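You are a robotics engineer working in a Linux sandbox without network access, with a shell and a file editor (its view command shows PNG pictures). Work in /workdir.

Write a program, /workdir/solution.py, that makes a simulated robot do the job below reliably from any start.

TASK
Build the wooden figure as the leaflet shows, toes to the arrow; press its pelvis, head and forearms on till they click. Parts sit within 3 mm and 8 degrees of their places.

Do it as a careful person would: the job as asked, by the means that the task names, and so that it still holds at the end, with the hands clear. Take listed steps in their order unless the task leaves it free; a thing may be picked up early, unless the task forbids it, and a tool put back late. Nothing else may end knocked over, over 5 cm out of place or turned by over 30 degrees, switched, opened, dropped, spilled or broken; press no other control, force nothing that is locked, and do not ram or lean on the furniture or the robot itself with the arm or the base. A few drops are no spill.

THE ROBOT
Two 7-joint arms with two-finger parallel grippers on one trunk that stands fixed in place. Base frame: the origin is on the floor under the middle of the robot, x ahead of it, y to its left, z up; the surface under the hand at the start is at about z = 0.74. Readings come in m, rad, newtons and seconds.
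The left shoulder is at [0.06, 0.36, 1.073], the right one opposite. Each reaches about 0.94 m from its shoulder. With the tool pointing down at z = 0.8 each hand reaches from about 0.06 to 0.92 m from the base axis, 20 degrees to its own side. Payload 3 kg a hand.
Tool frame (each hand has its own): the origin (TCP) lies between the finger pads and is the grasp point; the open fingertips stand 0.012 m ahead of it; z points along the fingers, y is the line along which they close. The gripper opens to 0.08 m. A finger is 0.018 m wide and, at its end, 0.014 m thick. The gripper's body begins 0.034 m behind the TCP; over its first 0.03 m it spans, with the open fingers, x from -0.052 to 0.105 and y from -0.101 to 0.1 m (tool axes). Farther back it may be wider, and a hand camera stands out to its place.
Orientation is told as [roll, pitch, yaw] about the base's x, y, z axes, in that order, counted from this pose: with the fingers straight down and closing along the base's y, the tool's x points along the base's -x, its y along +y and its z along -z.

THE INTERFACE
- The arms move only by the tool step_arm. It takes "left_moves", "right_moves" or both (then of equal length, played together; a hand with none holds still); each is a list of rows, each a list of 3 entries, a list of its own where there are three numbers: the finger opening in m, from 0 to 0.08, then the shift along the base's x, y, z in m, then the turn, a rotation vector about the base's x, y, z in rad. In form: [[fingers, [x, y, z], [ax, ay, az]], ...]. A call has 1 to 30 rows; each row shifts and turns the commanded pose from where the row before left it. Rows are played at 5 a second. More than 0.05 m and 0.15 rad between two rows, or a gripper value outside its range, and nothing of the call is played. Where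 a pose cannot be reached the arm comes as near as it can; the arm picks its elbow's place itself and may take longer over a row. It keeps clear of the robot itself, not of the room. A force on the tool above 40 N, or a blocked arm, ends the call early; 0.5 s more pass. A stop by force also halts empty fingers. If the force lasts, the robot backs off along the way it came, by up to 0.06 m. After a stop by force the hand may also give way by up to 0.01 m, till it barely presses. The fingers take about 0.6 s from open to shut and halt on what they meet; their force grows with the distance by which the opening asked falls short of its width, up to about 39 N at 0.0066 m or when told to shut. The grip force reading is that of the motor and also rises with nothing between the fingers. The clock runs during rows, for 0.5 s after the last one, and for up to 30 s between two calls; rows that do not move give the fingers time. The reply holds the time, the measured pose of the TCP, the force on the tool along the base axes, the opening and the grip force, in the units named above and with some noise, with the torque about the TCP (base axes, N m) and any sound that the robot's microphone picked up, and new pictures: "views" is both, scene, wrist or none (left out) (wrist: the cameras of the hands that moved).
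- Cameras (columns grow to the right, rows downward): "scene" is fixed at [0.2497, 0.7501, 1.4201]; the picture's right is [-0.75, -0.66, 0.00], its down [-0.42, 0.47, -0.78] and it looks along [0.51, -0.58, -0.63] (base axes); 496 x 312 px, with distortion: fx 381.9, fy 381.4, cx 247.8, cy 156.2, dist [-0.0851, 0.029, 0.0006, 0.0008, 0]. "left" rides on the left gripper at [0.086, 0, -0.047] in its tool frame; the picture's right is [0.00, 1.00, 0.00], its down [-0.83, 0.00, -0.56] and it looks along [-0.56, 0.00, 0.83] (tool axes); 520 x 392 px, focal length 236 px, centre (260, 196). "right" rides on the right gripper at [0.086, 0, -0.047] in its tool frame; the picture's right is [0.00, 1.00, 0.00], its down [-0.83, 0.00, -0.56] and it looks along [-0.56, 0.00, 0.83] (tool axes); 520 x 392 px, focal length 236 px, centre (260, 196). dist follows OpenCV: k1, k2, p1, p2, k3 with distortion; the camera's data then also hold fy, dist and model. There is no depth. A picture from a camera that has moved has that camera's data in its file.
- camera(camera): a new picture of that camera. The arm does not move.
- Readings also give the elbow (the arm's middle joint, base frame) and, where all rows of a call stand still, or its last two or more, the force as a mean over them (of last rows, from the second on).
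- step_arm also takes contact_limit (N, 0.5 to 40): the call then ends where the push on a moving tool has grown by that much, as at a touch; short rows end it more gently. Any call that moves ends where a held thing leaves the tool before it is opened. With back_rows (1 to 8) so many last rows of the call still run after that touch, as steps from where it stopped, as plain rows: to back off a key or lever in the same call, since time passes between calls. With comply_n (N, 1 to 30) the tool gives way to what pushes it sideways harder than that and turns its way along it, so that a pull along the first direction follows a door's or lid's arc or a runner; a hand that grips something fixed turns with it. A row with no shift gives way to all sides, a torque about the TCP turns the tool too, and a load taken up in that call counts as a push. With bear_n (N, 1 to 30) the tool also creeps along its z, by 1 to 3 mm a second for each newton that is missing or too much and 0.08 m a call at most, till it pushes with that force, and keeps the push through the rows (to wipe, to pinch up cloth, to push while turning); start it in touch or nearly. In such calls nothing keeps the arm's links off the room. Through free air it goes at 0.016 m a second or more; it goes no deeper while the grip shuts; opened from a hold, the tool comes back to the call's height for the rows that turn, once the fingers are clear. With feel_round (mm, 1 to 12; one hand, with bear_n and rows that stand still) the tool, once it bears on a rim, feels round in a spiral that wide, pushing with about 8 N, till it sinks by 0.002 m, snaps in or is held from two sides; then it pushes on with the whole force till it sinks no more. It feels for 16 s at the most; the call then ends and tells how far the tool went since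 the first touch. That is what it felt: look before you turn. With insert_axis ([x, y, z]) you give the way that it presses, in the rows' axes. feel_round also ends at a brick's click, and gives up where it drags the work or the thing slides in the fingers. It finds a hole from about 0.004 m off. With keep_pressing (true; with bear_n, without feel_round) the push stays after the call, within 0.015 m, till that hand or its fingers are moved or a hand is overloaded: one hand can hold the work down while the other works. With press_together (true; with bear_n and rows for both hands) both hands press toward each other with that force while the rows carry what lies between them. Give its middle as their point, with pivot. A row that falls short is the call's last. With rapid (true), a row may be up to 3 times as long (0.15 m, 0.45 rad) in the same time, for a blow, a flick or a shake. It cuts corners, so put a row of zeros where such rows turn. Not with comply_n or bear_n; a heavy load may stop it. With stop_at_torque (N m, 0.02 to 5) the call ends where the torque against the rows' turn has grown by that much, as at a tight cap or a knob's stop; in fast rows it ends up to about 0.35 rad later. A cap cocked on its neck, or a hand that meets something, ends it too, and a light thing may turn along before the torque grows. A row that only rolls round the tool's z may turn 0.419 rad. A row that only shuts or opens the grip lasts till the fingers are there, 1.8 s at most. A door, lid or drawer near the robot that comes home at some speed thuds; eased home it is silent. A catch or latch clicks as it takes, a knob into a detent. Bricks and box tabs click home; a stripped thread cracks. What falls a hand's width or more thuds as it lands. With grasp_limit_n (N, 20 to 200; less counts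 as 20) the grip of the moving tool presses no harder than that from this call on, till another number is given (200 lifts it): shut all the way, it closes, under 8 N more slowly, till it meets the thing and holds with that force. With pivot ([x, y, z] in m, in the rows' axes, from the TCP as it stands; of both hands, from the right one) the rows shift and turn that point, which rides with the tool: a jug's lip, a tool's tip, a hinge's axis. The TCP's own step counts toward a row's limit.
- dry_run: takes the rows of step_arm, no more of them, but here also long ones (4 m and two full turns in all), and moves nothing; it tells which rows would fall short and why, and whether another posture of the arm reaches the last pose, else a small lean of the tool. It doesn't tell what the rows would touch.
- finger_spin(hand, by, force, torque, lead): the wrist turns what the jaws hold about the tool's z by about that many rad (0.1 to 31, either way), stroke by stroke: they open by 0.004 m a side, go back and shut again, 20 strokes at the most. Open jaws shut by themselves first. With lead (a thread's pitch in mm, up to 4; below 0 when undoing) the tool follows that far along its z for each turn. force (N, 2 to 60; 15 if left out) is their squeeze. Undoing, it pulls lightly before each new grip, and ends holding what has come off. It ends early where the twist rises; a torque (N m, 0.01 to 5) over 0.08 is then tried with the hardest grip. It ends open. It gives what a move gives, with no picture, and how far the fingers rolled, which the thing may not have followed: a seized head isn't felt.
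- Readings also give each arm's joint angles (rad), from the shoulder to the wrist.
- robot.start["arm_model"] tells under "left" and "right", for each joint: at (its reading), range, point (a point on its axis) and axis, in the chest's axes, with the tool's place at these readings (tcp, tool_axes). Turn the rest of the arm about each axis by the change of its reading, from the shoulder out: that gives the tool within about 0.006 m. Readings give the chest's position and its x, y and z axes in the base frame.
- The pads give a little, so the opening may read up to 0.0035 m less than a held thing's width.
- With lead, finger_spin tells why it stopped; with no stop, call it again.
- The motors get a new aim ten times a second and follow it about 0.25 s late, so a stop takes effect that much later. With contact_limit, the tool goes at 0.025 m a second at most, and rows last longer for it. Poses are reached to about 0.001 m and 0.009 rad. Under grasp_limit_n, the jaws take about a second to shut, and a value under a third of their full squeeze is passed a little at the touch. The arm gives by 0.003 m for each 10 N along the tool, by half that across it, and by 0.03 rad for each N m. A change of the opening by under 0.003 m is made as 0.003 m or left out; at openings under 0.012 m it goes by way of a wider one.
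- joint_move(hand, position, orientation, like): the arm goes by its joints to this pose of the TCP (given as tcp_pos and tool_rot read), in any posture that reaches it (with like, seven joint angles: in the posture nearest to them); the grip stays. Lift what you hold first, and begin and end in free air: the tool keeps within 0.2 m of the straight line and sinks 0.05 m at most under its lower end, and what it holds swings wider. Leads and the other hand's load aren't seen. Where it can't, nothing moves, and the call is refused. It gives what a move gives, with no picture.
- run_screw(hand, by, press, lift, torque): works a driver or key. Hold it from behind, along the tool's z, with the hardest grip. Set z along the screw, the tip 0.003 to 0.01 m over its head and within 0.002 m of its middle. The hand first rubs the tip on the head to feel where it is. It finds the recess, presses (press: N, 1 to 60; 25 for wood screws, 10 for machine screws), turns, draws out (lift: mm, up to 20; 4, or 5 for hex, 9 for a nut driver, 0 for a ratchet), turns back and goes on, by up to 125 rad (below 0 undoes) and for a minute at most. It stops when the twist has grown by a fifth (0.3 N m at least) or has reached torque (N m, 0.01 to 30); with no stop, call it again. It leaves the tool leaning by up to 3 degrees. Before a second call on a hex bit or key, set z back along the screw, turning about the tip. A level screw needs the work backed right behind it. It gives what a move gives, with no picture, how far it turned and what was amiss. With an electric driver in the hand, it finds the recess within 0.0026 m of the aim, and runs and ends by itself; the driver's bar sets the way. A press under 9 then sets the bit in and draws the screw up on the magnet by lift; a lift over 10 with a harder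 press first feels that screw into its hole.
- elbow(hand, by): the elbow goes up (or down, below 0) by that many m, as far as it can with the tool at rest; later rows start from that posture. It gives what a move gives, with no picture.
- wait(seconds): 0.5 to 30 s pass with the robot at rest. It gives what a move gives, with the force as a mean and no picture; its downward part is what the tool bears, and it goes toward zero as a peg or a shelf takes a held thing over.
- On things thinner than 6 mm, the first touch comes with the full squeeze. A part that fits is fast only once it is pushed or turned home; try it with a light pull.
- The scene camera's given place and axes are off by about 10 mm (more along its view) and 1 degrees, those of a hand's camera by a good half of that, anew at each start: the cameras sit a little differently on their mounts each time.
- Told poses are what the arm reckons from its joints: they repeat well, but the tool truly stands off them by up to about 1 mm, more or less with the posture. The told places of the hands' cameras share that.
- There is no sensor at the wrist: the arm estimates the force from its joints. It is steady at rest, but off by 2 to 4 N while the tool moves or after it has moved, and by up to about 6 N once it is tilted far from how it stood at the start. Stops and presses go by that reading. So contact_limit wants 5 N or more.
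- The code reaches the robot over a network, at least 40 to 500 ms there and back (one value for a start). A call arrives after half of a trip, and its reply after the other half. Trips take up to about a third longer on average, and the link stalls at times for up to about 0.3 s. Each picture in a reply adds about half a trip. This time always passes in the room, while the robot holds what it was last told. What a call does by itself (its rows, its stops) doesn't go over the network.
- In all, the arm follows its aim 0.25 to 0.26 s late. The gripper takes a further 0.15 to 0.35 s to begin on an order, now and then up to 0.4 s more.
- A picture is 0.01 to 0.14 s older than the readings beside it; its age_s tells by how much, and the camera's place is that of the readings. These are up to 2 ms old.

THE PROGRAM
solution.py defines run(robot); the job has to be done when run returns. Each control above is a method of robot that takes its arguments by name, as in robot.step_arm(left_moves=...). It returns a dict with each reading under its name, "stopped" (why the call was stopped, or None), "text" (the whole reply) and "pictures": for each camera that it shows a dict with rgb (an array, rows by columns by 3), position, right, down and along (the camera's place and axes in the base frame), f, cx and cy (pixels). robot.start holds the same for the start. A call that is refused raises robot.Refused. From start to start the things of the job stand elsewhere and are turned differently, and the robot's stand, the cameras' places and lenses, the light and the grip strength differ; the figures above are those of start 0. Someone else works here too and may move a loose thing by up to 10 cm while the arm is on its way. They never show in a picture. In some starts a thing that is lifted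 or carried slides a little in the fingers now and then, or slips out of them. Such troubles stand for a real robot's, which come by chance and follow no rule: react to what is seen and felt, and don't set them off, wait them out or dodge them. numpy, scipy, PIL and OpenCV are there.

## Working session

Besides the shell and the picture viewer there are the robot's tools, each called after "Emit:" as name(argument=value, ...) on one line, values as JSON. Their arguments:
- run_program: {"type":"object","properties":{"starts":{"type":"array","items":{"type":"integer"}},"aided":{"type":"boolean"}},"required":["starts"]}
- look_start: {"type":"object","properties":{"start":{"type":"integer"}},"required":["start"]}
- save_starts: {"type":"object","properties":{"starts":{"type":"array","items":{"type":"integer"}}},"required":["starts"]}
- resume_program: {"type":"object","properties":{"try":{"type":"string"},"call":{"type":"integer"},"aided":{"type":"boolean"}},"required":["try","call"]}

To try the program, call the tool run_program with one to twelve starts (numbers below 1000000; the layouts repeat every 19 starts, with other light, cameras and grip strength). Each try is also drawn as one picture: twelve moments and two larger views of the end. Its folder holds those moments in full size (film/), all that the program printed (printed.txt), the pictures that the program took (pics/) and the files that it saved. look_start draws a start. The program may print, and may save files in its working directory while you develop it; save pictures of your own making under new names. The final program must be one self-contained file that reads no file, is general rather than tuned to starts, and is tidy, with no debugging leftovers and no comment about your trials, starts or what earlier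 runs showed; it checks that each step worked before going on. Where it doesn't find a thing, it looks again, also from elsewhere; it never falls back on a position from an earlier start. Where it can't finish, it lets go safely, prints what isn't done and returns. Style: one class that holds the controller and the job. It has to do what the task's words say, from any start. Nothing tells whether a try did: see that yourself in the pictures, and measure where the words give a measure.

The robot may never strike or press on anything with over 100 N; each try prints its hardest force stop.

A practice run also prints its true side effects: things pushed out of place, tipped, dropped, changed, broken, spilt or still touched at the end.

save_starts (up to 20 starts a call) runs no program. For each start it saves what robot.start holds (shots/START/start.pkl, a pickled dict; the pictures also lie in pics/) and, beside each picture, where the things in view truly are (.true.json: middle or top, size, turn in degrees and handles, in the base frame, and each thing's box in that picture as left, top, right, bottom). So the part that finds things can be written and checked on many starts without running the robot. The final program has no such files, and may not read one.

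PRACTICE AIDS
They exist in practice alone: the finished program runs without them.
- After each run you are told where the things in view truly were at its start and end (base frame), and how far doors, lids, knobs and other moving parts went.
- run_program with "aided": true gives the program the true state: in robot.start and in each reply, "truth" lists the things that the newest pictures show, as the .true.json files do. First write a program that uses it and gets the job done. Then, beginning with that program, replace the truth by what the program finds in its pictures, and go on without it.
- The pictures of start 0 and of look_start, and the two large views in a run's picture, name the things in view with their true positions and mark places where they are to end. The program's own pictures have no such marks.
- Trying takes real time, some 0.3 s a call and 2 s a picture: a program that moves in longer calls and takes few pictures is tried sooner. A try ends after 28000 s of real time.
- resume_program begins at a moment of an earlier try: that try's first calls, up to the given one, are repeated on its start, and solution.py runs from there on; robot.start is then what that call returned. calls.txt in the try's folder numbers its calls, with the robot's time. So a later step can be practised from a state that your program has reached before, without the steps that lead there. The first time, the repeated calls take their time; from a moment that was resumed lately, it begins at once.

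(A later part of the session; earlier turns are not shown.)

Emit:
run_program(starts=[142,144,145,146,147,148,149,150,151,152,153,154])

```text
start 142: the program ran to its end; ended at 1505 s after 552 calls; force stops 0; side effects: none; picture: runs/050_start142/film.png
truly, at the start (base frame, m): figure base middle [0.867, 0.023, 0.832], turned 179.0 degrees; figure foot middle [0.756, 0.115, 0.747], turned 122.0 degrees; figure shin middle [0.778, 0.205, 0.769], turned 14.0 degrees; knee ball middle [0.618, 0.293, 0.747], turned -162.0 degrees; figure thigh middle [0.563, 0.376, 0.769], turned -1.0 degrees; figure foot middle [0.713, 0.186, 0.747], turned -7.0 degrees; figure shin middle [0.746, 0.344, 0.777], turned -133.0 degrees; knee ball middle [0.575, 0.33, 0.747], turned -42.0 degrees; figure thigh middle [0.674, 0.518, 0.769], turned 131.0 degrees; waist ball middle [0.675, 0.085, 0.748], turned 35.0 degrees; figure chest middle [0.888, -0.163, 0.77], turned 175.0 degrees; figure neck middle [0.608, 0.034, 0.746], turned 70.0 degrees; upper arm middle [0.535, -0.23, 0.77], turned 167.0 degrees; upper arm middle [0.636, -0.389, 0.77], turned 124.0 degrees; figure pelvis middle [0.727, -0.011, 0.75], turned 25.0 degrees; figure head middle [0.76, -0.271, 0.761], turned -66.0 degrees
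truly, at the end (base frame, m): figure base middle [0.573, -0.001, 0.832], turned -91.0 degrees; figure foot middle [0.561, 0.013, 0.769], turned -90.0 degrees; figure shin middle [0.573, -0.015, 0.806], turned -33.0 degrees; knee ball middle [0.573, -0.015, 0.842], turned -146.0 degrees; figure thigh middle [0.573, -0.015, 0.878], turned -51.0 degrees; figure foot middle [0.561, -0.015, 0.769], turned -89.0 degrees; figure shin middle [0.574, 0.013, 0.806], turned -129.0 degrees; knee ball middle [0.573, 0.013, 0.842], turned -54.0 degrees; figure thigh middle [0.574, 0.013, 0.878], turned 115.0 degrees; waist ball middle [0.573, 0.0, 0.948], turned -7.0 degrees; figure chest middle [0.573, -0.001, 0.986], turned -90.0 degrees; figure neck middle [0.574, 0.0, 1.014], turned 92.0 degrees; upper arm middle [0.573, 0.059, 1.022], turned -152.0 degrees; upper arm middle [0.574, -0.06, 1.022], turned 64.0 degrees; figure pelvis middle [0.573, -0.001, 0.971], turned 88.0 degrees; figure head middle [0.573, -0.001, 1.041], turned 111.0 degrees
Mishap: the arm was stopped on its way: stopped (right hand): the held thing left the tool; the commanded pose is now the measured one.
The figure is built.

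start 144: the program ran to its end; ended at 1507 s after 636 calls; force stops 0; side effects: none; picture: runs/050_start144/film.png
truly, at the start (base frame, m): figure base middle [0.672, -0.025, 0.832], turned 104.0 degrees; figure foot middle [0.523, 0.238, 0.747], turned 148.0 degrees; figure shin middle [0.666, 0.444, 0.769], turned 161.0 degrees; knee ball middle [0.76, 0.119, 0.747], turned 38.0 degrees; figure thigh middle [0.606, 0.376, 0.769], turned -17.0 degrees; figure foot middle [0.8, 0.033, 0.747], turned 75.0 degrees; figure shin middle [0.589, 0.206, 0.769], turned -43.0 degrees; knee ball middle [0.554, 0.166, 0.747], turned 175.0 degrees; figure thigh middle [0.64, 0.171, 0.769], turned 154.0 degrees; waist ball middle [0.891, -0.34, 0.748], turned -111.0 degrees; figure chest middle [0.929, -0.125, 0.77], turned -163.0 degrees; figure neck middle [0.797, -0.424, 0.746], turned -125.0 degrees; upper arm middle [0.851, -0.039, 0.77], turned -153.0 degrees; upper arm middle [0.619, -0.16, 0.778], turned 6.0 degrees; figure pelvis middle [0.686, -0.479, 0.75], turned -74.0 degrees; figure head middle [0.541, -0.314, 0.753], turned 131.0 degrees
truly, at the end (base frame, m): figure base middle [0.596, 0.0, 0.832], turned -90.0 degrees; figure foot middle [0.584, -0.014, 0.769], turned -90.0 degrees; figure shin middle [0.596, 0.013, 0.806], turned 148.0 degrees; knee ball middle [0.596, -0.014, 0.842], turned 32.0 degrees; figure thigh middle [0.596, 0.014, 0.878], turned -19.0 degrees; figure foot middle [0.584, 0.013, 0.769], turned -90.0 degrees; figure shin middle [0.596, -0.014, 0.806], turned -29.0 degrees; knee ball middle [0.596, 0.013, 0.842], turned 153.0 degrees; figure thigh middle [0.596, -0.014, 0.878], turned 109.0 degrees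; waist ball middle [0.596, -0.001, 0.948], turned -94.0 degrees; figure chest middle [0.597, 0.0, 0.986], turned 91.0 degrees; figure neck middle [0.596, 0.0, 1.014], turned -54.0 degrees; upper arm middle [0.597, -0.06, 1.022], turned 19.0 degrees; upper arm middle [0.595, 0.059, 1.022], turned -38.0 degrees; figure pelvis middle [0.596, 0.0, 0.971], turned 90.0 degrees; figure head middle [0.596, -0.001, 1.041], turned -173.0 degrees
Mishap: the fingers didn't close on the neck.
Mishap: the neck is not where it was.
Mishap: the head doesn't go on its pin.
The figure is built.

start 145: the program ran to its end; ended at 1275 s after 548 calls; force stops 0; side effects: none; picture: runs/050_start145/film.png
truly, at the start (base frame, m): figure base middle [0.719, 0.022, 0.832], turned 176.0 degrees; figure foot middle [0.643, 0.231, 0.747], turned 7.0 degrees; figure shin middle [0.845, 0.032, 0.769], turned -146.0 degrees; knee ball middle [0.723, 0.131, 0.747], turned 161.0 degrees; figure thigh middle [0.639, 0.166, 0.769], turned 137.0 degrees; figure foot middle [0.773, 0.436, 0.747], turned 20.0 degrees; figure shin middle [0.533, 0.235, 0.769], turned 154.0 degrees; knee ball middle [0.598, 0.301, 0.747], turned -24.0 degrees; figure thigh middle [0.61, 0.063, 0.769], turned 98.0 degrees; waist ball middle [0.665, -0.423, 0.748], turned -64.0 degrees; figure chest middle [0.861, -0.041, 0.77], turned 12.0 degrees; figure neck middle [0.568, -0.019, 0.746], turned 50.0 degrees; upper arm middle [0.747, -0.242, 0.778], turned 153.0 degrees; upper arm middle [0.864, -0.15, 0.77], turned 46.0 degrees; figure pelvis middle [0.784, -0.461, 0.75], turned 112.0 degrees; figure head middle [0.62, -0.12, 0.753], turned 157.0 degrees
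truly, at the end (base frame, m): figure base middle [0.604, 0.001, 0.832], turned -90.0 degrees; figure foot middle [0.592, -0.013, 0.769], turned -89.0 degrees; figure shin middle [0.604, -0.013, 0.806], turned -134.0 degrees; knee ball middle [0.605, -0.013, 0.842], turned -137.0 degrees; figure thigh middle [0.605, -0.013, 0.878], turned -7.0 degrees; figure foot middle [0.592, 0.015, 0.769], turned -91.0 degrees; figure shin middle [0.604, 0.015, 0.806], turned 158.0 degrees; knee ball middle [0.605, 0.015, 0.842], turned -24.0 degrees; figure thigh middle [0.605, 0.015, 0.878], turned 68.0 degrees; waist ball middle [0.604, 0.0, 0.948], turned -42.0 degrees; figure chest middle [0.605, 0.001, 0.986], turned -88.0 degrees; figure neck middle [0.604, 0.001, 1.014], turned 37.0 degrees; upper arm middle [0.603, 0.06, 1.022], turned 40.0 degrees; upper arm middle [0.606, -0.058, 1.022], turned -19.0 degrees; figure pelvis middle [0.604, 0.001, 0.971], turned 89.0 degrees; figure head middle [0.605, 0.001, 1.041], turned -92.0 degrees
Mishap: the head can't be brought to its place in this grip.
The figure is built.

start 146: the program ran to its end; ended at 1231 s after 496 calls; force stops 0; side effects: none; picture: runs/050_start146/film.png
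truly, at the start (base frame, m): figure base middle [0.775, -0.109, 0.832], turned 29.0 degrees; figure foot middle [0.58, -0.049, 0.747], turned -179.0 degrees; figure shin middle [0.422, 0.102, 0.769], turned 46.0 degrees; knee ball middle [0.537, 0.044, 0.747], turned 35.0 degrees; figure thigh middle [0.689, 0.348, 0.769], turned -19.0 degrees; figure foot middle [0.372, -0.009, 0.747], turned 168.0 degrees; figure shin middle [0.54, -0.045, 0.769], turned -155.0 degrees; knee ball middle [0.481, 0.137, 0.747], turned -102.0 degrees; figure thigh middle [0.376, 0.257, 0.769], turned 9.0 degrees; waist ball middle [0.65, 0.042, 0.748], turned 149.0 degrees; figure chest middle [0.38, -0.227, 0.77], turned 97.0 degrees; figure neck middle [0.674, -0.273, 0.746], turned -5.0 degrees; upper arm middle [0.558, -0.202, 0.77], turned -47.0 degrees; upper arm middle [0.704, -0.35, 0.77], turned 23.0 degrees; figure pelvis middle [0.549, -0.132, 0.75], turned -99.0 degrees; figure head middle [0.645, -0.52, 0.754], turned -100.0 degrees
truly, at the end (base frame, m): figure base middle [0.629, 0.0, 0.832], turned -90.0 degrees; figure foot middle [0.617, 0.015, 0.769], turned -91.0 degrees; figure shin middle [0.629, 0.014, 0.806], turned 114.0 degrees; knee ball middle [0.629, -0.014, 0.842], turned 11.0 degrees; figure thigh middle [0.63, 0.014, 0.878], turned -64.0 degrees; figure foot middle [0.617, -0.014, 0.769], turned -89.0 degrees; figure shin middle [0.63, -0.014, 0.806], turned -159.0 degrees; knee ball middle [0.629, 0.014, 0.842], turned 179.0 degrees; figure thigh middle [0.63, -0.014, 0.878], turned -55.0 degrees; waist ball middle [0.63, 0.0, 0.948], turned -140.0 degrees; figure chest middle [0.629, 0.0, 0.986], turned 91.0 degrees; figure neck middle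 [0.629, 0.0, 1.014], turned 3.0 degrees; upper arm middle [0.631, -0.059, 1.022], turned -102.0 degrees; upper arm middle [0.628, 0.06, 1.022], turned -60.0 degrees; figure pelvis middle [0.629, 0.0, 0.971], turned 91.0 degrees; figure head middle [0.629, 0.0, 1.041], turned 133.0 degrees
The figure is built.

start 147: the program ran to its end; ended at 1166 s after 477 calls; force stops 0; side effects: none; picture: runs/050_start147/film.png
truly, at the start (base frame, m): figure base middle [0.67, -0.167, 0.832], turned 163.0 degrees; figure foot middle [0.533, -0.012, 0.747], turned 154.0 degrees; figure shin middle [0.463, 0.094, 0.769], turned 115.0 degrees; knee ball middle [0.685, 0.165, 0.755], turned -38.0 degrees; figure thigh middle [0.439, 0.255, 0.769], turned -19.0 degrees; figure foot middle [0.607, 0.306, 0.747], turned -168.0 degrees; figure shin middle [0.484, -0.09, 0.769], turned 150.0 degrees; knee ball middle [0.547, 0.231, 0.747], turned -43.0 degrees; figure thigh middle [0.603, 0.36, 0.769], turned -104.0 degrees; waist ball middle [0.706, -0.301, 0.756], turned 179.0 degrees; figure chest middle [0.637, -0.485, 0.778], turned 85.0 degrees; figure neck middle [0.803, -0.144, 0.746], turned -58.0 degrees; upper arm middle [0.44, -0.287, 0.77], turned -31.0 degrees; upper arm middle [0.434, -0.081, 0.77], turned -71.0 degrees; figure pelvis middle [0.459, -0.42, 0.752], turned -62.0 degrees; figure head middle [0.794, -0.342, 0.753], turned -165.0 degrees
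truly, at the end (base frame, m): figure base middle [0.605, -0.028, 0.832], turned -89.0 degrees; figure foot middle [0.593, -0.015, 0.769], turned -88.0 degrees; figure shin middle [0.606, -0.043, 0.806], turned 49.0 degrees; knee ball middle [0.605, -0.042, 0.842], turned -51.0 degrees; figure thigh middle [0.605, -0.042, 0.878], turned -22.0 degrees; figure foot middle [0.593, -0.043, 0.769], turned -88.0 degrees; figure shin middle [0.605, -0.015, 0.806], turned -146.0 degrees; knee ball middle [0.606, -0.015, 0.842], turned -156.0 degrees; figure thigh middle [0.605, -0.014, 0.878], turned -110.0 degrees; waist ball middle [0.606, -0.028, 0.948], turned -136.0 degrees; figure chest middle [0.605, -0.028, 0.986], turned 93.0 degrees; figure neck middle [0.606, -0.028, 1.014], turned -72.0 degrees; upper arm middle [0.608, -0.088, 1.022], turned 179.0 degrees; figure pelvis middle [0.605, -0.028, 0.971], turned 90.0 degrees; figure head middle [0.605, -0.029, 1.041], turned 127.0 degrees; figure forearm middle [0.611, -0.132, 1.056], turned -86.0 degrees
The figure is built.

start 148: the program ran to its end; ended at 1165 s after 470 calls; force stops 0; side effects: none; picture: runs/050_start148/film.png
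truly, at the start (base frame, m): figure base middle [0.665, -0.076, 0.832], turned 170.0 degrees; figure foot middle [0.553, 0.278, 0.747], turned 169.0 degrees; figure shin middle [0.742, 0.402, 0.769], turned 76.0 degrees; knee ball middle [0.774, 0.056, 0.747], turned 105.0 degrees; figure thigh middle [0.715, 0.046, 0.769], turned -114.0 degrees; figure foot middle [0.607, 0.059, 0.747], turned -111.0 degrees; figure shin middle [0.662, -0.203, 0.769], turned 122.0 degrees; knee ball middle [0.575, 0.119, 0.747], turned 35.0 degrees; figure thigh middle [0.645, 0.333, 0.769], turned -5.0 degrees; waist ball middle [0.848, -0.355, 0.756], turned -107.0 degrees; figure chest middle [0.828, -0.136, 0.77], turned -24.0 degrees; figure neck middle [0.595, -0.286, 0.746], turned 152.0 degrees; upper arm middle [0.609, -0.418, 0.77], turned 136.0 degrees; upper arm middle [0.842, -0.059, 0.77], turned -177.0 degrees; figure pelvis middle [0.816, -0.547, 0.754], turned -14.0 degrees; figure head middle [0.874, -0.485, 0.754], turned -74.0 degrees
truly, at the end (base frame, m): figure base middle [0.605, 0.0, 0.832], turned -90.0 degrees; figure foot middle [0.592, 0.014, 0.769], turned -90.0 degrees; figure shin middle [0.605, 0.014, 0.806], turned 56.0 degrees; knee ball middle [0.604, -0.014, 0.842], turned 117.0 degrees; figure thigh middle [0.605, -0.014, 0.878], turned 99.0 degrees; figure foot middle [0.592, -0.014, 0.769], turned -87.0 degrees; figure shin middle [0.605, -0.014, 0.806], turned 138.0 degrees; knee ball middle [0.605, 0.014, 0.842], turned 53.0 degrees; figure thigh middle [0.605, 0.014, 0.878], turned -50.0 degrees; waist ball middle [0.604, 0.0, 0.948], turned -87.0 degrees; figure chest middle [0.604, 0.0, 0.986], turned 91.0 degrees; figure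 neck middle [0.604, 0.0, 1.014], turned -145.0 degrees; upper arm middle [0.605, -0.059, 1.022], turned 141.0 degrees; upper arm middle [0.604, 0.06, 1.022], turned 155.0 degrees; figure pelvis middle [0.605, 0.0, 0.971], turned 89.0 degrees; figure head middle [0.605, 0.0, 1.041], turned -164.0 degrees
The figure is built.

start 149: the program ran to its end; ended at 1386 s after 501 calls; force stops 0; side effects: none; picture: runs/050_start149/film.png
truly, at the start (base frame, m): figure base middle [0.671, -0.058, 0.832], turned -56.0 degrees; figure foot middle [0.8, 0.096, 0.747], turned 100.0 degrees; figure shin middle [0.591, 0.163, 0.769], turned 76.0 degrees; knee ball middle [0.635, 0.232, 0.747], turned -145.0 degrees; figure thigh middle [0.648, 0.116, 0.769], turned 44.0 degrees; figure foot middle [0.718, 0.374, 0.747], turned 143.0 degrees; figure shin middle [0.845, 0.26, 0.777], turned 28.0 degrees; knee ball middle [0.784, 0.424, 0.747], turned -74.0 degrees; figure thigh middle [0.764, 0.258, 0.777], turned 51.0 degrees; waist ball middle [0.809, -0.086, 0.748], turned 21.0 degrees; figure chest middle [0.899, -0.295, 0.778], turned -49.0 degrees; figure neck middle [0.757, -0.349, 0.754], turned 133.0 degrees; upper arm middle [0.65, -0.215, 0.77], turned -142.0 degrees; upper arm middle [0.862, -0.09, 0.77], turned 92.0 degrees; figure pelvis middle [0.791, -0.4, 0.763], turned -142.0 degrees; figure head middle [0.589, -0.228, 0.753], turned 133.0 degrees
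truly, at the end (base frame, m): figure base middle [0.623, -0.001, 0.832], turned -89.0 degrees; figure foot middle [0.611, -0.015, 0.769], turned -90.0 degrees; figure shin middle [0.624, -0.015, 0.806], turned 45.0 degrees; knee ball middle [0.623, -0.015, 0.842], turned -172.0 degrees; figure thigh middle [0.624, -0.015, 0.878], turned 30.0 degrees; figure foot middle [0.61, 0.012, 0.769], turned -87.0 degrees; figure shin middle [0.623, 0.013, 0.806], turned -24.0 degrees; knee ball middle [0.623, 0.013, 0.842], turned -113.0 degrees; figure thigh middle [0.623, 0.012, 0.878], turned 41.0 degrees; waist ball middle [0.623, -0.001, 0.948], turned 11.0 degrees; figure chest middle [0.623, -0.001, 0.986], turned -89.0 degrees; figure neck middle [0.623, -0.001, 1.014], turned -178.0 degrees; upper arm middle [0.621, 0.058, 1.022], turned 141.0 degrees; upper arm middle [0.624, -0.061, 1.022], turned -2.0 degrees; figure pelvis middle [0.623, -0.001, 0.971], turned 91.0 degrees; figure head middle [0.623, -0.002, 1.041], turned -176.0 degrees
Mishap: the pelvis has slid too far in the fingers.
Mishap: the forearm can't be brought to its place in this grip.
The figure is built.

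start 150: the program ran to its end; ended at 1666 s after 667 calls; force stops 0; side effects: none; picture: runs/050_start150/film.png
truly, at the start (base frame, m): figure base middle [0.563, -0.082, 0.832], turned -117.0 degrees; figure foot middle [0.785, -0.003, 0.747], turned 180.0 degrees; figure shin middle [0.492, 0.08, 0.769], turned 90.0 degrees; knee ball middle [0.758, 0.285, 0.747], turned -110.0 degrees; figure thigh middle [0.72, 0.331, 0.769], turned -169.0 degrees; figure foot middle [0.772, 0.096, 0.747], turned -174.0 degrees; figure shin middle [0.539, 0.328, 0.769], turned 119.0 degrees; knee ball middle [0.477, 0.151, 0.747], turned -142.0 degrees; figure thigh middle [0.537, 0.164, 0.777], turned 176.0 degrees; waist ball middle [0.721, -0.095, 0.748], turned -151.0 degrees; figure chest middle [0.682, -0.492, 0.77], turned -170.0 degrees; figure neck middle [0.755, -0.326, 0.754], turned -106.0 degrees; upper arm middle [0.698, -0.021, 0.77], turned 21.0 degrees; upper arm middle [0.94, -0.361, 0.77], turned 34.0 degrees; figure pelvis middle [0.531, -0.252, 0.753], turned 66.0 degrees; figure head middle [0.836, -0.159, 0.753], turned 147.0 degrees
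truly, at the end (base frame, m): figure base middle [0.604, -0.001, 0.832], turned -88.0 degrees; figure foot middle [0.591, -0.014, 0.769], turned -89.0 degrees; figure shin middle [0.604, -0.015, 0.806], turned 97.0 degrees; knee ball middle [0.603, 0.013, 0.842], turned -178.0 degrees; figure thigh middle [0.603, 0.014, 0.878], turned -174.0 degrees; figure foot middle [0.591, 0.013, 0.769], turned -89.0 degrees; figure shin middle [0.603, 0.013, 0.806], turned -171.0 degrees; knee ball middle [0.604, -0.015, 0.842], turned -179.0 degrees; figure thigh middle [0.604, -0.015, 0.878], turned 55.0 degrees; waist ball middle [0.604, 0.0, 0.948], turned -112.0 degrees; figure chest middle [0.603, -0.001, 0.986], turned -88.0 degrees; figure neck middle [0.603, -0.001, 1.014], turned -83.0 degrees; upper arm middle [0.602, 0.059, 1.022], turned -43.0 degrees; upper arm middle [0.605, -0.06, 1.022], turned -7.0 degrees; figure pelvis middle [0.604, -0.001, 0.971], turned 93.0 degrees; figure head middle [0.604, -0.001, 1.041], turned 112.0 degrees
Mishap: the base is not where it was.
Mishap: the hand was stopped on its way: stopped in row 7 (left hand): the held thing left the tool; the commanded pose is now the measured one.
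Mishap: the arm was stopped on its way: stopped (right hand): the held thing left the tool; the commanded pose is now the measured one.
Mishap: the head can't be brought to its place in this grip.
The figure is built.

start 151: the program ran to its end; ended at 1719 s after 653 calls; force stops 0; side effects: none; picture: runs/050_start151/film.png
truly, at the start (base frame, m): figure base middle [0.574, 0.086, 0.832], turned -3.0 degrees; figure foot middle [0.513, 0.395, 0.747], turned -128.0 degrees; figure shin middle [0.553, 0.508, 0.769], turned 17.0 degrees; knee ball middle [0.841, 0.045, 0.747], turned -169.0 degrees; figure thigh middle [0.718, 0.378, 0.777], turned -133.0 degrees; figure foot middle [0.57, 0.253, 0.747], turned -102.0 degrees; figure shin middle [0.822, 0.13, 0.769], turned -47.0 degrees; knee ball middle [0.598, 0.414, 0.747], turned -16.0 degrees; figure thigh middle [0.488, 0.333, 0.769], turned -132.0 degrees; waist ball middle [0.569, -0.025, 0.748], turned -156.0 degrees; figure chest middle [0.746, -0.255, 0.778], turned 44.0 degrees; figure neck middle [0.593, -0.121, 0.746], turned 122.0 degrees; upper arm middle [0.61, -0.076, 0.77], turned 79.0 degrees; upper arm middle [0.654, -0.154, 0.778], turned 83.0 degrees; figure pelvis middle [0.724, 0.096, 0.75], turned -37.0 degrees; figure head middle [0.709, -0.063, 0.753], turned 118.0 degrees
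truly, at the end (base frame, m): figure base middle [0.592, -0.002, 0.832], turned -90.0 degrees; figure foot middle [0.58, -0.015, 0.769], turned -91.0 degrees; figure shin middle [0.591, 0.012, 0.806], turned -130.0 degrees; knee ball middle [0.592, -0.016, 0.842], turned -19.0 degrees; figure thigh middle [0.592, 0.012, 0.878], turned -158.0 degrees; figure foot middle [0.579, 0.012, 0.769], turned -89.0 degrees; figure shin middle [0.592, -0.016, 0.806], turned -52.0 degrees; knee ball middle [0.592, 0.012, 0.842], turned -18.0 degrees; figure thigh middle [0.592, -0.016, 0.878], turned -157.0 degrees; waist ball middle [0.591, -0.002, 0.948], turned 125.0 degrees; figure chest middle [0.592, -0.001, 0.986], turned 89.0 degrees; figure neck middle [0.591, -0.001, 1.014], turned 106.0 degrees; upper arm middle [0.592, 0.058, 1.022], turned 141.0 degrees; upper arm middle [0.59, -0.061, 1.022], turned 3.0 degrees; figure pelvis middle [0.592, -0.002, 0.971], turned 90.0 degrees; figure head middle [0.592, -0.001, 1.041], turned -61.0 degrees
Mishap: the hand was stopped on its way: stopped in row 6 (left hand): the held thing left the tool; the commanded pose is now the measured one.
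Mishap: the foot lies otherwise than it seemed.
Mishap: the hand was stopped on its way: stopped in row 7 (left hand): the held thing left the tool; the commanded pose is now the measured one.
Mishap: the thigh has slid too far in the fingers.
The figure is built.

start 152: the program ran to its end; ended at 270 s after 122 calls; force stops 13, the hardest at 66 N; side effects: fig base is still touched; picture: runs/050_start152/film.png
truly, at the start (base frame, m): figure base middle [0.881, 0.034, 0.832], turned -132.0 degrees; figure foot middle [0.578, 0.256, 0.747], turned -45.0 degrees; figure shin middle [0.674, 0.22, 0.769], turned -12.0 degrees; knee ball middle [0.665, 0.416, 0.747], turned -174.0 degrees; figure thigh middle [0.743, 0.311, 0.777], turned -125.0 degrees; figure foot middle [0.611, 0.089, 0.747], turned -109.0 degrees; figure shin middle [0.706, 0.111, 0.769], turned 148.0 degrees; knee ball middle [0.621, 0.188, 0.747], turned 153.0 degrees; figure thigh middle [0.677, 0.172, 0.769], turned 14.0 degrees; waist ball middle [0.818, 0.184, 0.748], turned -92.0 degrees; figure chest middle [0.565, -0.15, 0.77], turned 105.0 degrees; figure neck middle [0.532, -0.368, 0.746], turned 135.0 degrees; upper arm middle [0.715, 0.067, 0.77], turned 77.0 degrees; upper arm middle [0.754, -0.165, 0.778], turned 93.0 degrees; figure pelvis middle [0.556, -0.045, 0.75], turned 45.0 degrees; figure head middle [0.639, -0.383, 0.753], turned -5.0 degrees
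truly, at the end (base frame, m): figure base middle [0.602, 0.127, 0.844], turned -79.0 degrees; figure foot middle [0.585, 0.156, 0.774], turned 177.0 degrees; figure shin middle [0.674, 0.22, 0.769], turned -12.0 degrees; knee ball middle [0.665, 0.416, 0.747], turned -174.0 degrees; figure thigh middle [0.743, 0.311, 0.777], turned -125.0 degrees; figure foot middle [0.546, 0.178, 0.747], turned -74.0 degrees; figure shin middle [0.706, 0.111, 0.769], turned 148.0 degrees; knee ball middle [0.621, 0.188, 0.747], turned 153.0 degrees; figure thigh middle [0.677, 0.172, 0.769], turned 14.0 degrees; waist ball middle [0.818, 0.184, 0.748], turned -92.0 degrees; figure chest middle [0.565, -0.15, 0.77], turned 105.0 degrees; figure neck middle [0.532, -0.368, 0.746], turned 135.0 degrees; upper arm middle [0.715, 0.067, 0.77], turned 77.0 degrees; upper arm middle [0.754, -0.165, 0.778], turned 93.0 degrees; figure pelvis middle [0.774, -0.423, 0.75], turned 0.0 degrees; figure head middle [0.639, -0.383, 0.753], turned -5.0 degrees
imit at 66 N (the readings are from after the stop); the commanded pose is now the measured one.
Mishap: the arm was stopped on its way: stopped (left hand): the force on the tool passed its limit at 57 N (the readings are from after the stop); the commanded pose is now the measured one.
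Mishap: the arm was stopped on its way: stopped (left hand): the force on the tool passed its limit at 44 N (the readings are from after the stop); the commanded pose is now the measured one.
Mishap: the arm was stopped on its way: stopped (left hand): the force on the tool passed its limit at 55 N (the readings are from after the stop); the commanded pose is now the measured one.
Mishap: the arm was stopped on its way: stopped (left hand): the force on the tool passed its limit at 52 N (the readings are from after the stop); the commanded pose is now the measured one.
Not done: put the left foot on (the arm was stopped on its way: stopped (left hand): the force on the tool passed its limit at 42 N (the readings are from after the stop); the commanded pose is now the measured one).
Not done: turn the left foot to the arrow (not begun).
Not done: put the right foot on (not begun).
Not done: turn the right foot to the arrow (not begun).
Not done: put the left shin on (not begun).
Not done: put the right shin on (not begun).
Not done: put the left knee on (not begun).
Not done: put the right knee on (not begun).
Not done: put the left thigh on (not begun).
Not done: put the right thigh on (not begun).
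Not done: put the pelvis on (not begun).
Not done: press the clicking parts home (not begun).
Not done: put the waist on (not begun).
Not done: put the chest on (not begun).
Not done: put the neck on (not begun).
Not done: put the head on (not begun).
Not done: put the left upper arm on (not begun).
Not done: put the right upper arm on (not begun).
Not done: put the left forearm on (not begun).
Not done: put the right forearm on (not begun).
Not done: see that the figure stands whole (not begun).
Not done: set the shoulders straight (not begun).
Not done: take the left hand away (the arm was stopped on its way: stopped (left hand): the force on the tool passed its limit at 57 N (the readings are from after the stop); the commanded pose is now the measured one).
Not done: take the right hand away (the arm was stopped on its way: stopped (left hand): the force on the tool passed its limit at 52 N (the readings are from after the stop); the commanded pose is now the measured one).

start 153: the program ran to its end; ended at 1517 s after 640 calls; force stops 0; side effects: none; picture: runs/050_start153/film.png
truly, at the start (base frame, m): figure base middle [0.707, -0.007, 0.832], turned 35.0 degrees; figure foot middle [0.653, 0.289, 0.747], turned 134.0 degrees; figure shin middle [0.577, 0.423, 0.769], turned -162.0 degrees; knee ball middle [0.545, 0.099, 0.747], turned 70.0 degrees; figure thigh middle [0.661, 0.219, 0.769], turned -121.0 degrees; figure foot middle [0.525, 0.405, 0.747], turned 173.0 degrees; figure shin middle [0.602, 0.267, 0.769], turned -85.0 degrees; knee ball middle [0.754, 0.299, 0.755], turned 138.0 degrees; figure thigh middle [0.874, 0.119, 0.75], turned -167.0 degrees; waist ball middle [0.576, -0.41, 0.748], turned -165.0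 degrees; figure chest middle [0.586, -0.248, 0.77], turned -169.0 degrees; figure neck middle [0.765, -0.376, 0.754], turned -69.0 degrees; upper arm middle [0.547, 0.041, 0.77], turned 152.0 degrees; upper arm middle [0.614, -0.133, 0.77], turned 143.0 degrees; figure pelvis middle [0.885, -0.051, 0.75], turned 87.0 degrees; figure head middle [0.562, -0.056, 0.753], turned -140.0 degrees
truly, at the end (base frame, m): figure base middle [0.663, 0.001, 0.832], turned -90.0 degrees; figure foot middle [0.651, -0.013, 0.769], turned -91.0 degrees; figure shin middle [0.663, 0.015, 0.806], turned -170.0 degrees; knee ball middle [0.663, -0.013, 0.842], turned 36.0 degrees; figure thigh middle [0.663, 0.015, 0.878], turned -143.0 degrees; figure foot middle [0.651, 0.014, 0.769], turned -88.0 degrees; figure shin middle [0.663, -0.013, 0.806], turned -72.0 degrees; knee ball middle [0.664, 0.015, 0.842], turned 126.0 degrees; figure thigh middle [0.664, -0.013, 0.878], turned 62.0 degrees; waist ball middle [0.663, 0.001, 0.948], turned -129.0 degrees; figure chest middle [0.664, 0.001, 0.986], turned 91.0 degrees; figure neck middle [0.663, 0.001, 1.014], turned -82.0 degrees; upper arm middle [0.663, 0.061, 1.022], turned -154.0 degrees; upper arm middle [0.664, -0.058, 1.022], turned 159.0 degrees; figure pelvis middle [0.663, 0.001, 0.971], turned 90.0 degrees; figure head middle [0.664, 0.0, 1.041], turned -84.0 degrees
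Mishap: the base is not where it was.
Mishap: the arm was stopped on its way: stopped (right hand): the held thing left the tool; the commanded pose is now the measured one.
The figure is built.

start 154: the program ran to its end; ended at 1218 s after 496 calls; force stops 0; side effects: none; picture: runs/050_start154/film.png
truly, at the start (base frame, m): figure base middle [0.724, 0.042, 0.832], turned -73.0 degrees; figure foot middle [0.465, 0.161, 0.747], turned -71.0 degrees; figure shin middle [0.431, 0.292, 0.769], turned -86.0 degrees; knee ball middle [0.62, 0.229, 0.747], turned -52.0 degrees; figure thigh middle [0.385, 0.186, 0.769], turned 80.0 degrees; figure foot middle [0.367, 0.23, 0.747], turned 86.0 degrees; figure shin middle [0.497, 0.318, 0.777], turned -86.0 degrees; knee ball middle [0.564, 0.064, 0.747], turned 93.0 degrees; figure thigh middle [0.439, 0.355, 0.769], turned 172.0 degrees; waist ball middle [0.447, -0.007, 0.748], turned -94.0 degrees; figure chest middle [0.684, -0.207, 0.77], turned -45.0 degrees; figure neck middle [0.428, -0.068, 0.746], turned 115.0 degrees; upper arm middle [0.464, 0.095, 0.77], turned 158.0 degrees; upper arm middle [0.345, 0.09, 0.77], turned -114.0 degrees; figure pelvis middle [0.662, -0.354, 0.753], turned -125.0 degrees; figure head middle [0.541, -0.099, 0.754], turned 30.0 degrees
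truly, at the end (base frame, m): figure base middle [0.636, 0.002, 0.832], turned -89.0 degrees; figure foot middle [0.624, 0.015, 0.769], turned -88.0 degrees; figure shin middle [0.636, -0.013, 0.806], turned -157.0 degrees; knee ball middle [0.636, 0.015, 0.842], turned -42.0 degrees; figure thigh middle [0.636, -0.012, 0.878], turned 55.0 degrees; figure foot middle [0.623, -0.012, 0.769], turned -90.0 degrees; figure shin middle [0.636, 0.016, 0.806], turned 167.0 degrees; knee ball middle [0.636, -0.013, 0.842], turned 87.0 degrees; figure thigh middle [0.636, 0.015, 0.878], turned -124.0 degrees; waist ball middle [0.636, 0.001, 0.948], turned -108.0 degrees; figure chest middle [0.636, 0.001, 0.986], turned 91.0 degrees; figure neck middle [0.636, 0.001, 1.014], turned 138.0 degrees; upper arm middle [0.637, -0.058, 1.022], turned 141.0 degrees; upper arm middle [0.635, 0.061, 1.022], turned -102.0 degrees; figure pelvis middle [0.636, 0.002, 0.971], turned 91.0 degrees; figure head middle [0.636, 0.001, 1.041], turned 177.0 degrees
The figure is built.
```

```bash
cd /workdir; cut -c1-170 runs/050_start152/printed.txt | head -12; sed -n 55,125p runs/050_start152/calls.txt | tr '\n' ';'; ls runs/050_start152/pics | grep png | sort -n | tr '\n' ' '
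```

```text
Mishap: the arm was stopped on its way: stopped (left hand): the force on the tool passed its limit at 40 N (the readings are from after the stop); the commanded pose is 
Mishap: the base is not where it was.
Mishap: the arm was stopped on its way: stopped (left hand): the force on the tool passed its limit at 45 N (the readings are from after the stop); the commanded pose is 
Mishap: the arm was stopped on its way: stopped (left hand): the force on the tool passed its limit at 55 N (the readings are from after the stop); the commanded pose is 
Mishap: the arm was stopped on its way: stopped (left hand): the force on the tool passed its limit at 50 N (the readings are from after the stop); the commanded pose is 
Mishap: the arm was stopped on its way: stopped (left hand): the force on the tool passed its limit at 61 N (the readings are from after the stop); the commanded pose is 
Mishap: the arm was stopped on its way: stopped (left hand): the force on the tool passed its limit at 46 N (the readings are from after the stop); the commanded pose is 
Mishap: the arm was stopped on its way: stopped (left hand): the force on the tool passed its limit at 42 N (the readings are from after the stop); the commanded pose is 
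Mishap: the arm was stopped on its way: stopped (left hand): the force on the tool passed its limit at 44 N (the readings are from after the stop); the commanded pose is 
Mishap: the arm was stopped on its way: stopped (left hand): the force on the tool passed its limit at 66 N (the readings are from after the stop); the commanded pose is 
Mishap: the arm was stopped on its way: stopped (left hand): the force on the tool passed its limit at 57 N (the readings are from after the stop); the commanded pose is 
Mishap: the arm was stopped on its way: stopped (left hand): the force on the tool passed its limit at 44 N (the readings are from after the stop); the commanded pose is 
55 149.1 s step_arm;56 150.4 s step_arm;57 152.5 s step_arm;58 154.7 s joint_move;59 155.6 s step_arm;60 158.3 s step_arm;61 160.2 s step_arm;62 161.1 s step_arm;63 163.2 s step_arm;64 165.3 s step_arm;65 169.5 s joint_move;66 171.2 s step_arm;67 173.3 s step_arm;68 175.6 s step_arm;69 178.3 s step_arm;70 180.1 s step_arm;71 182.2 s step_arm;72 184.6 s joint_move;73 186.6 s joint_move;74 187.9 s joint_move;75 188.8 s step_arm;76 191.6 s step_arm;77 193.5 s step_arm;78 194.4 s step_arm;79 196.6 s step_arm;80 198.7 s step_arm;81 202.0 s joint_move;82 203.5 s joint_move;83 207.6 s joint_move;84 208.9 s step_arm;85 211.2 s step_arm;86 214.4 s step_arm;87 216.9 s step_arm;88 218.2 s step_arm;89 220.3 s step_arm;90 222.4 s joint_move;91 224.2 s joint_move;92 226.1 s joint_move;93 227.0 s step_arm;94 229.3 s step_arm;95 230.6 s step_arm;96 233.0 s joint_move;97 234.3 s joint_move;98 235.2 s step_arm;99 237.1 s joint_move;100 238.1 s step_arm;101 240.2 s joint_move;102 241.1 s step_arm;103 243.2 s joint_move;104 244.3 s step_arm;105 246.1 s joint_move;106 247.0 s step_arm;107 248.7 s joint_move;108 249.6 s step_arm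;109 251.3 s joint_move;110 252.2 s step_arm;111 254.1 s joint_move;112 255.1 s step_arm;113 256.9 s joint_move;114 258.0 s step_arm;115 259.7 s joint_move;116 260.6 s step_arm;117 262.4 s joint_move;118 263.3 s step_arm;119 265.2 s joint_move;120 266.4 s step_arm;121 268.8 s step_arm;122 269.9 s step_arm;000_left.png 000_right.png 000_scene.png 003_left.png 006_left.png 009_left.png 011_left.png 014_left.png 016_left.png 019_left.png 021_left.png 026_right.png 028_right.png 031_right.png 034_right.png 036_right.png 039_right.png 041_right.png 044_right.png 047_right.png 048_right.png 053_right.png 057_right.png 061_right.png 064_right.png 068_left.png 069_left.png 074_left.png 077_left.png 080_left.png 083_left.png 085_left.png 086_left.png 091_left.png 096_left.png 099_left.png 102_left.png 107_left.png 108_left.png 112_left.png 117_left.png 118_left.png 
```

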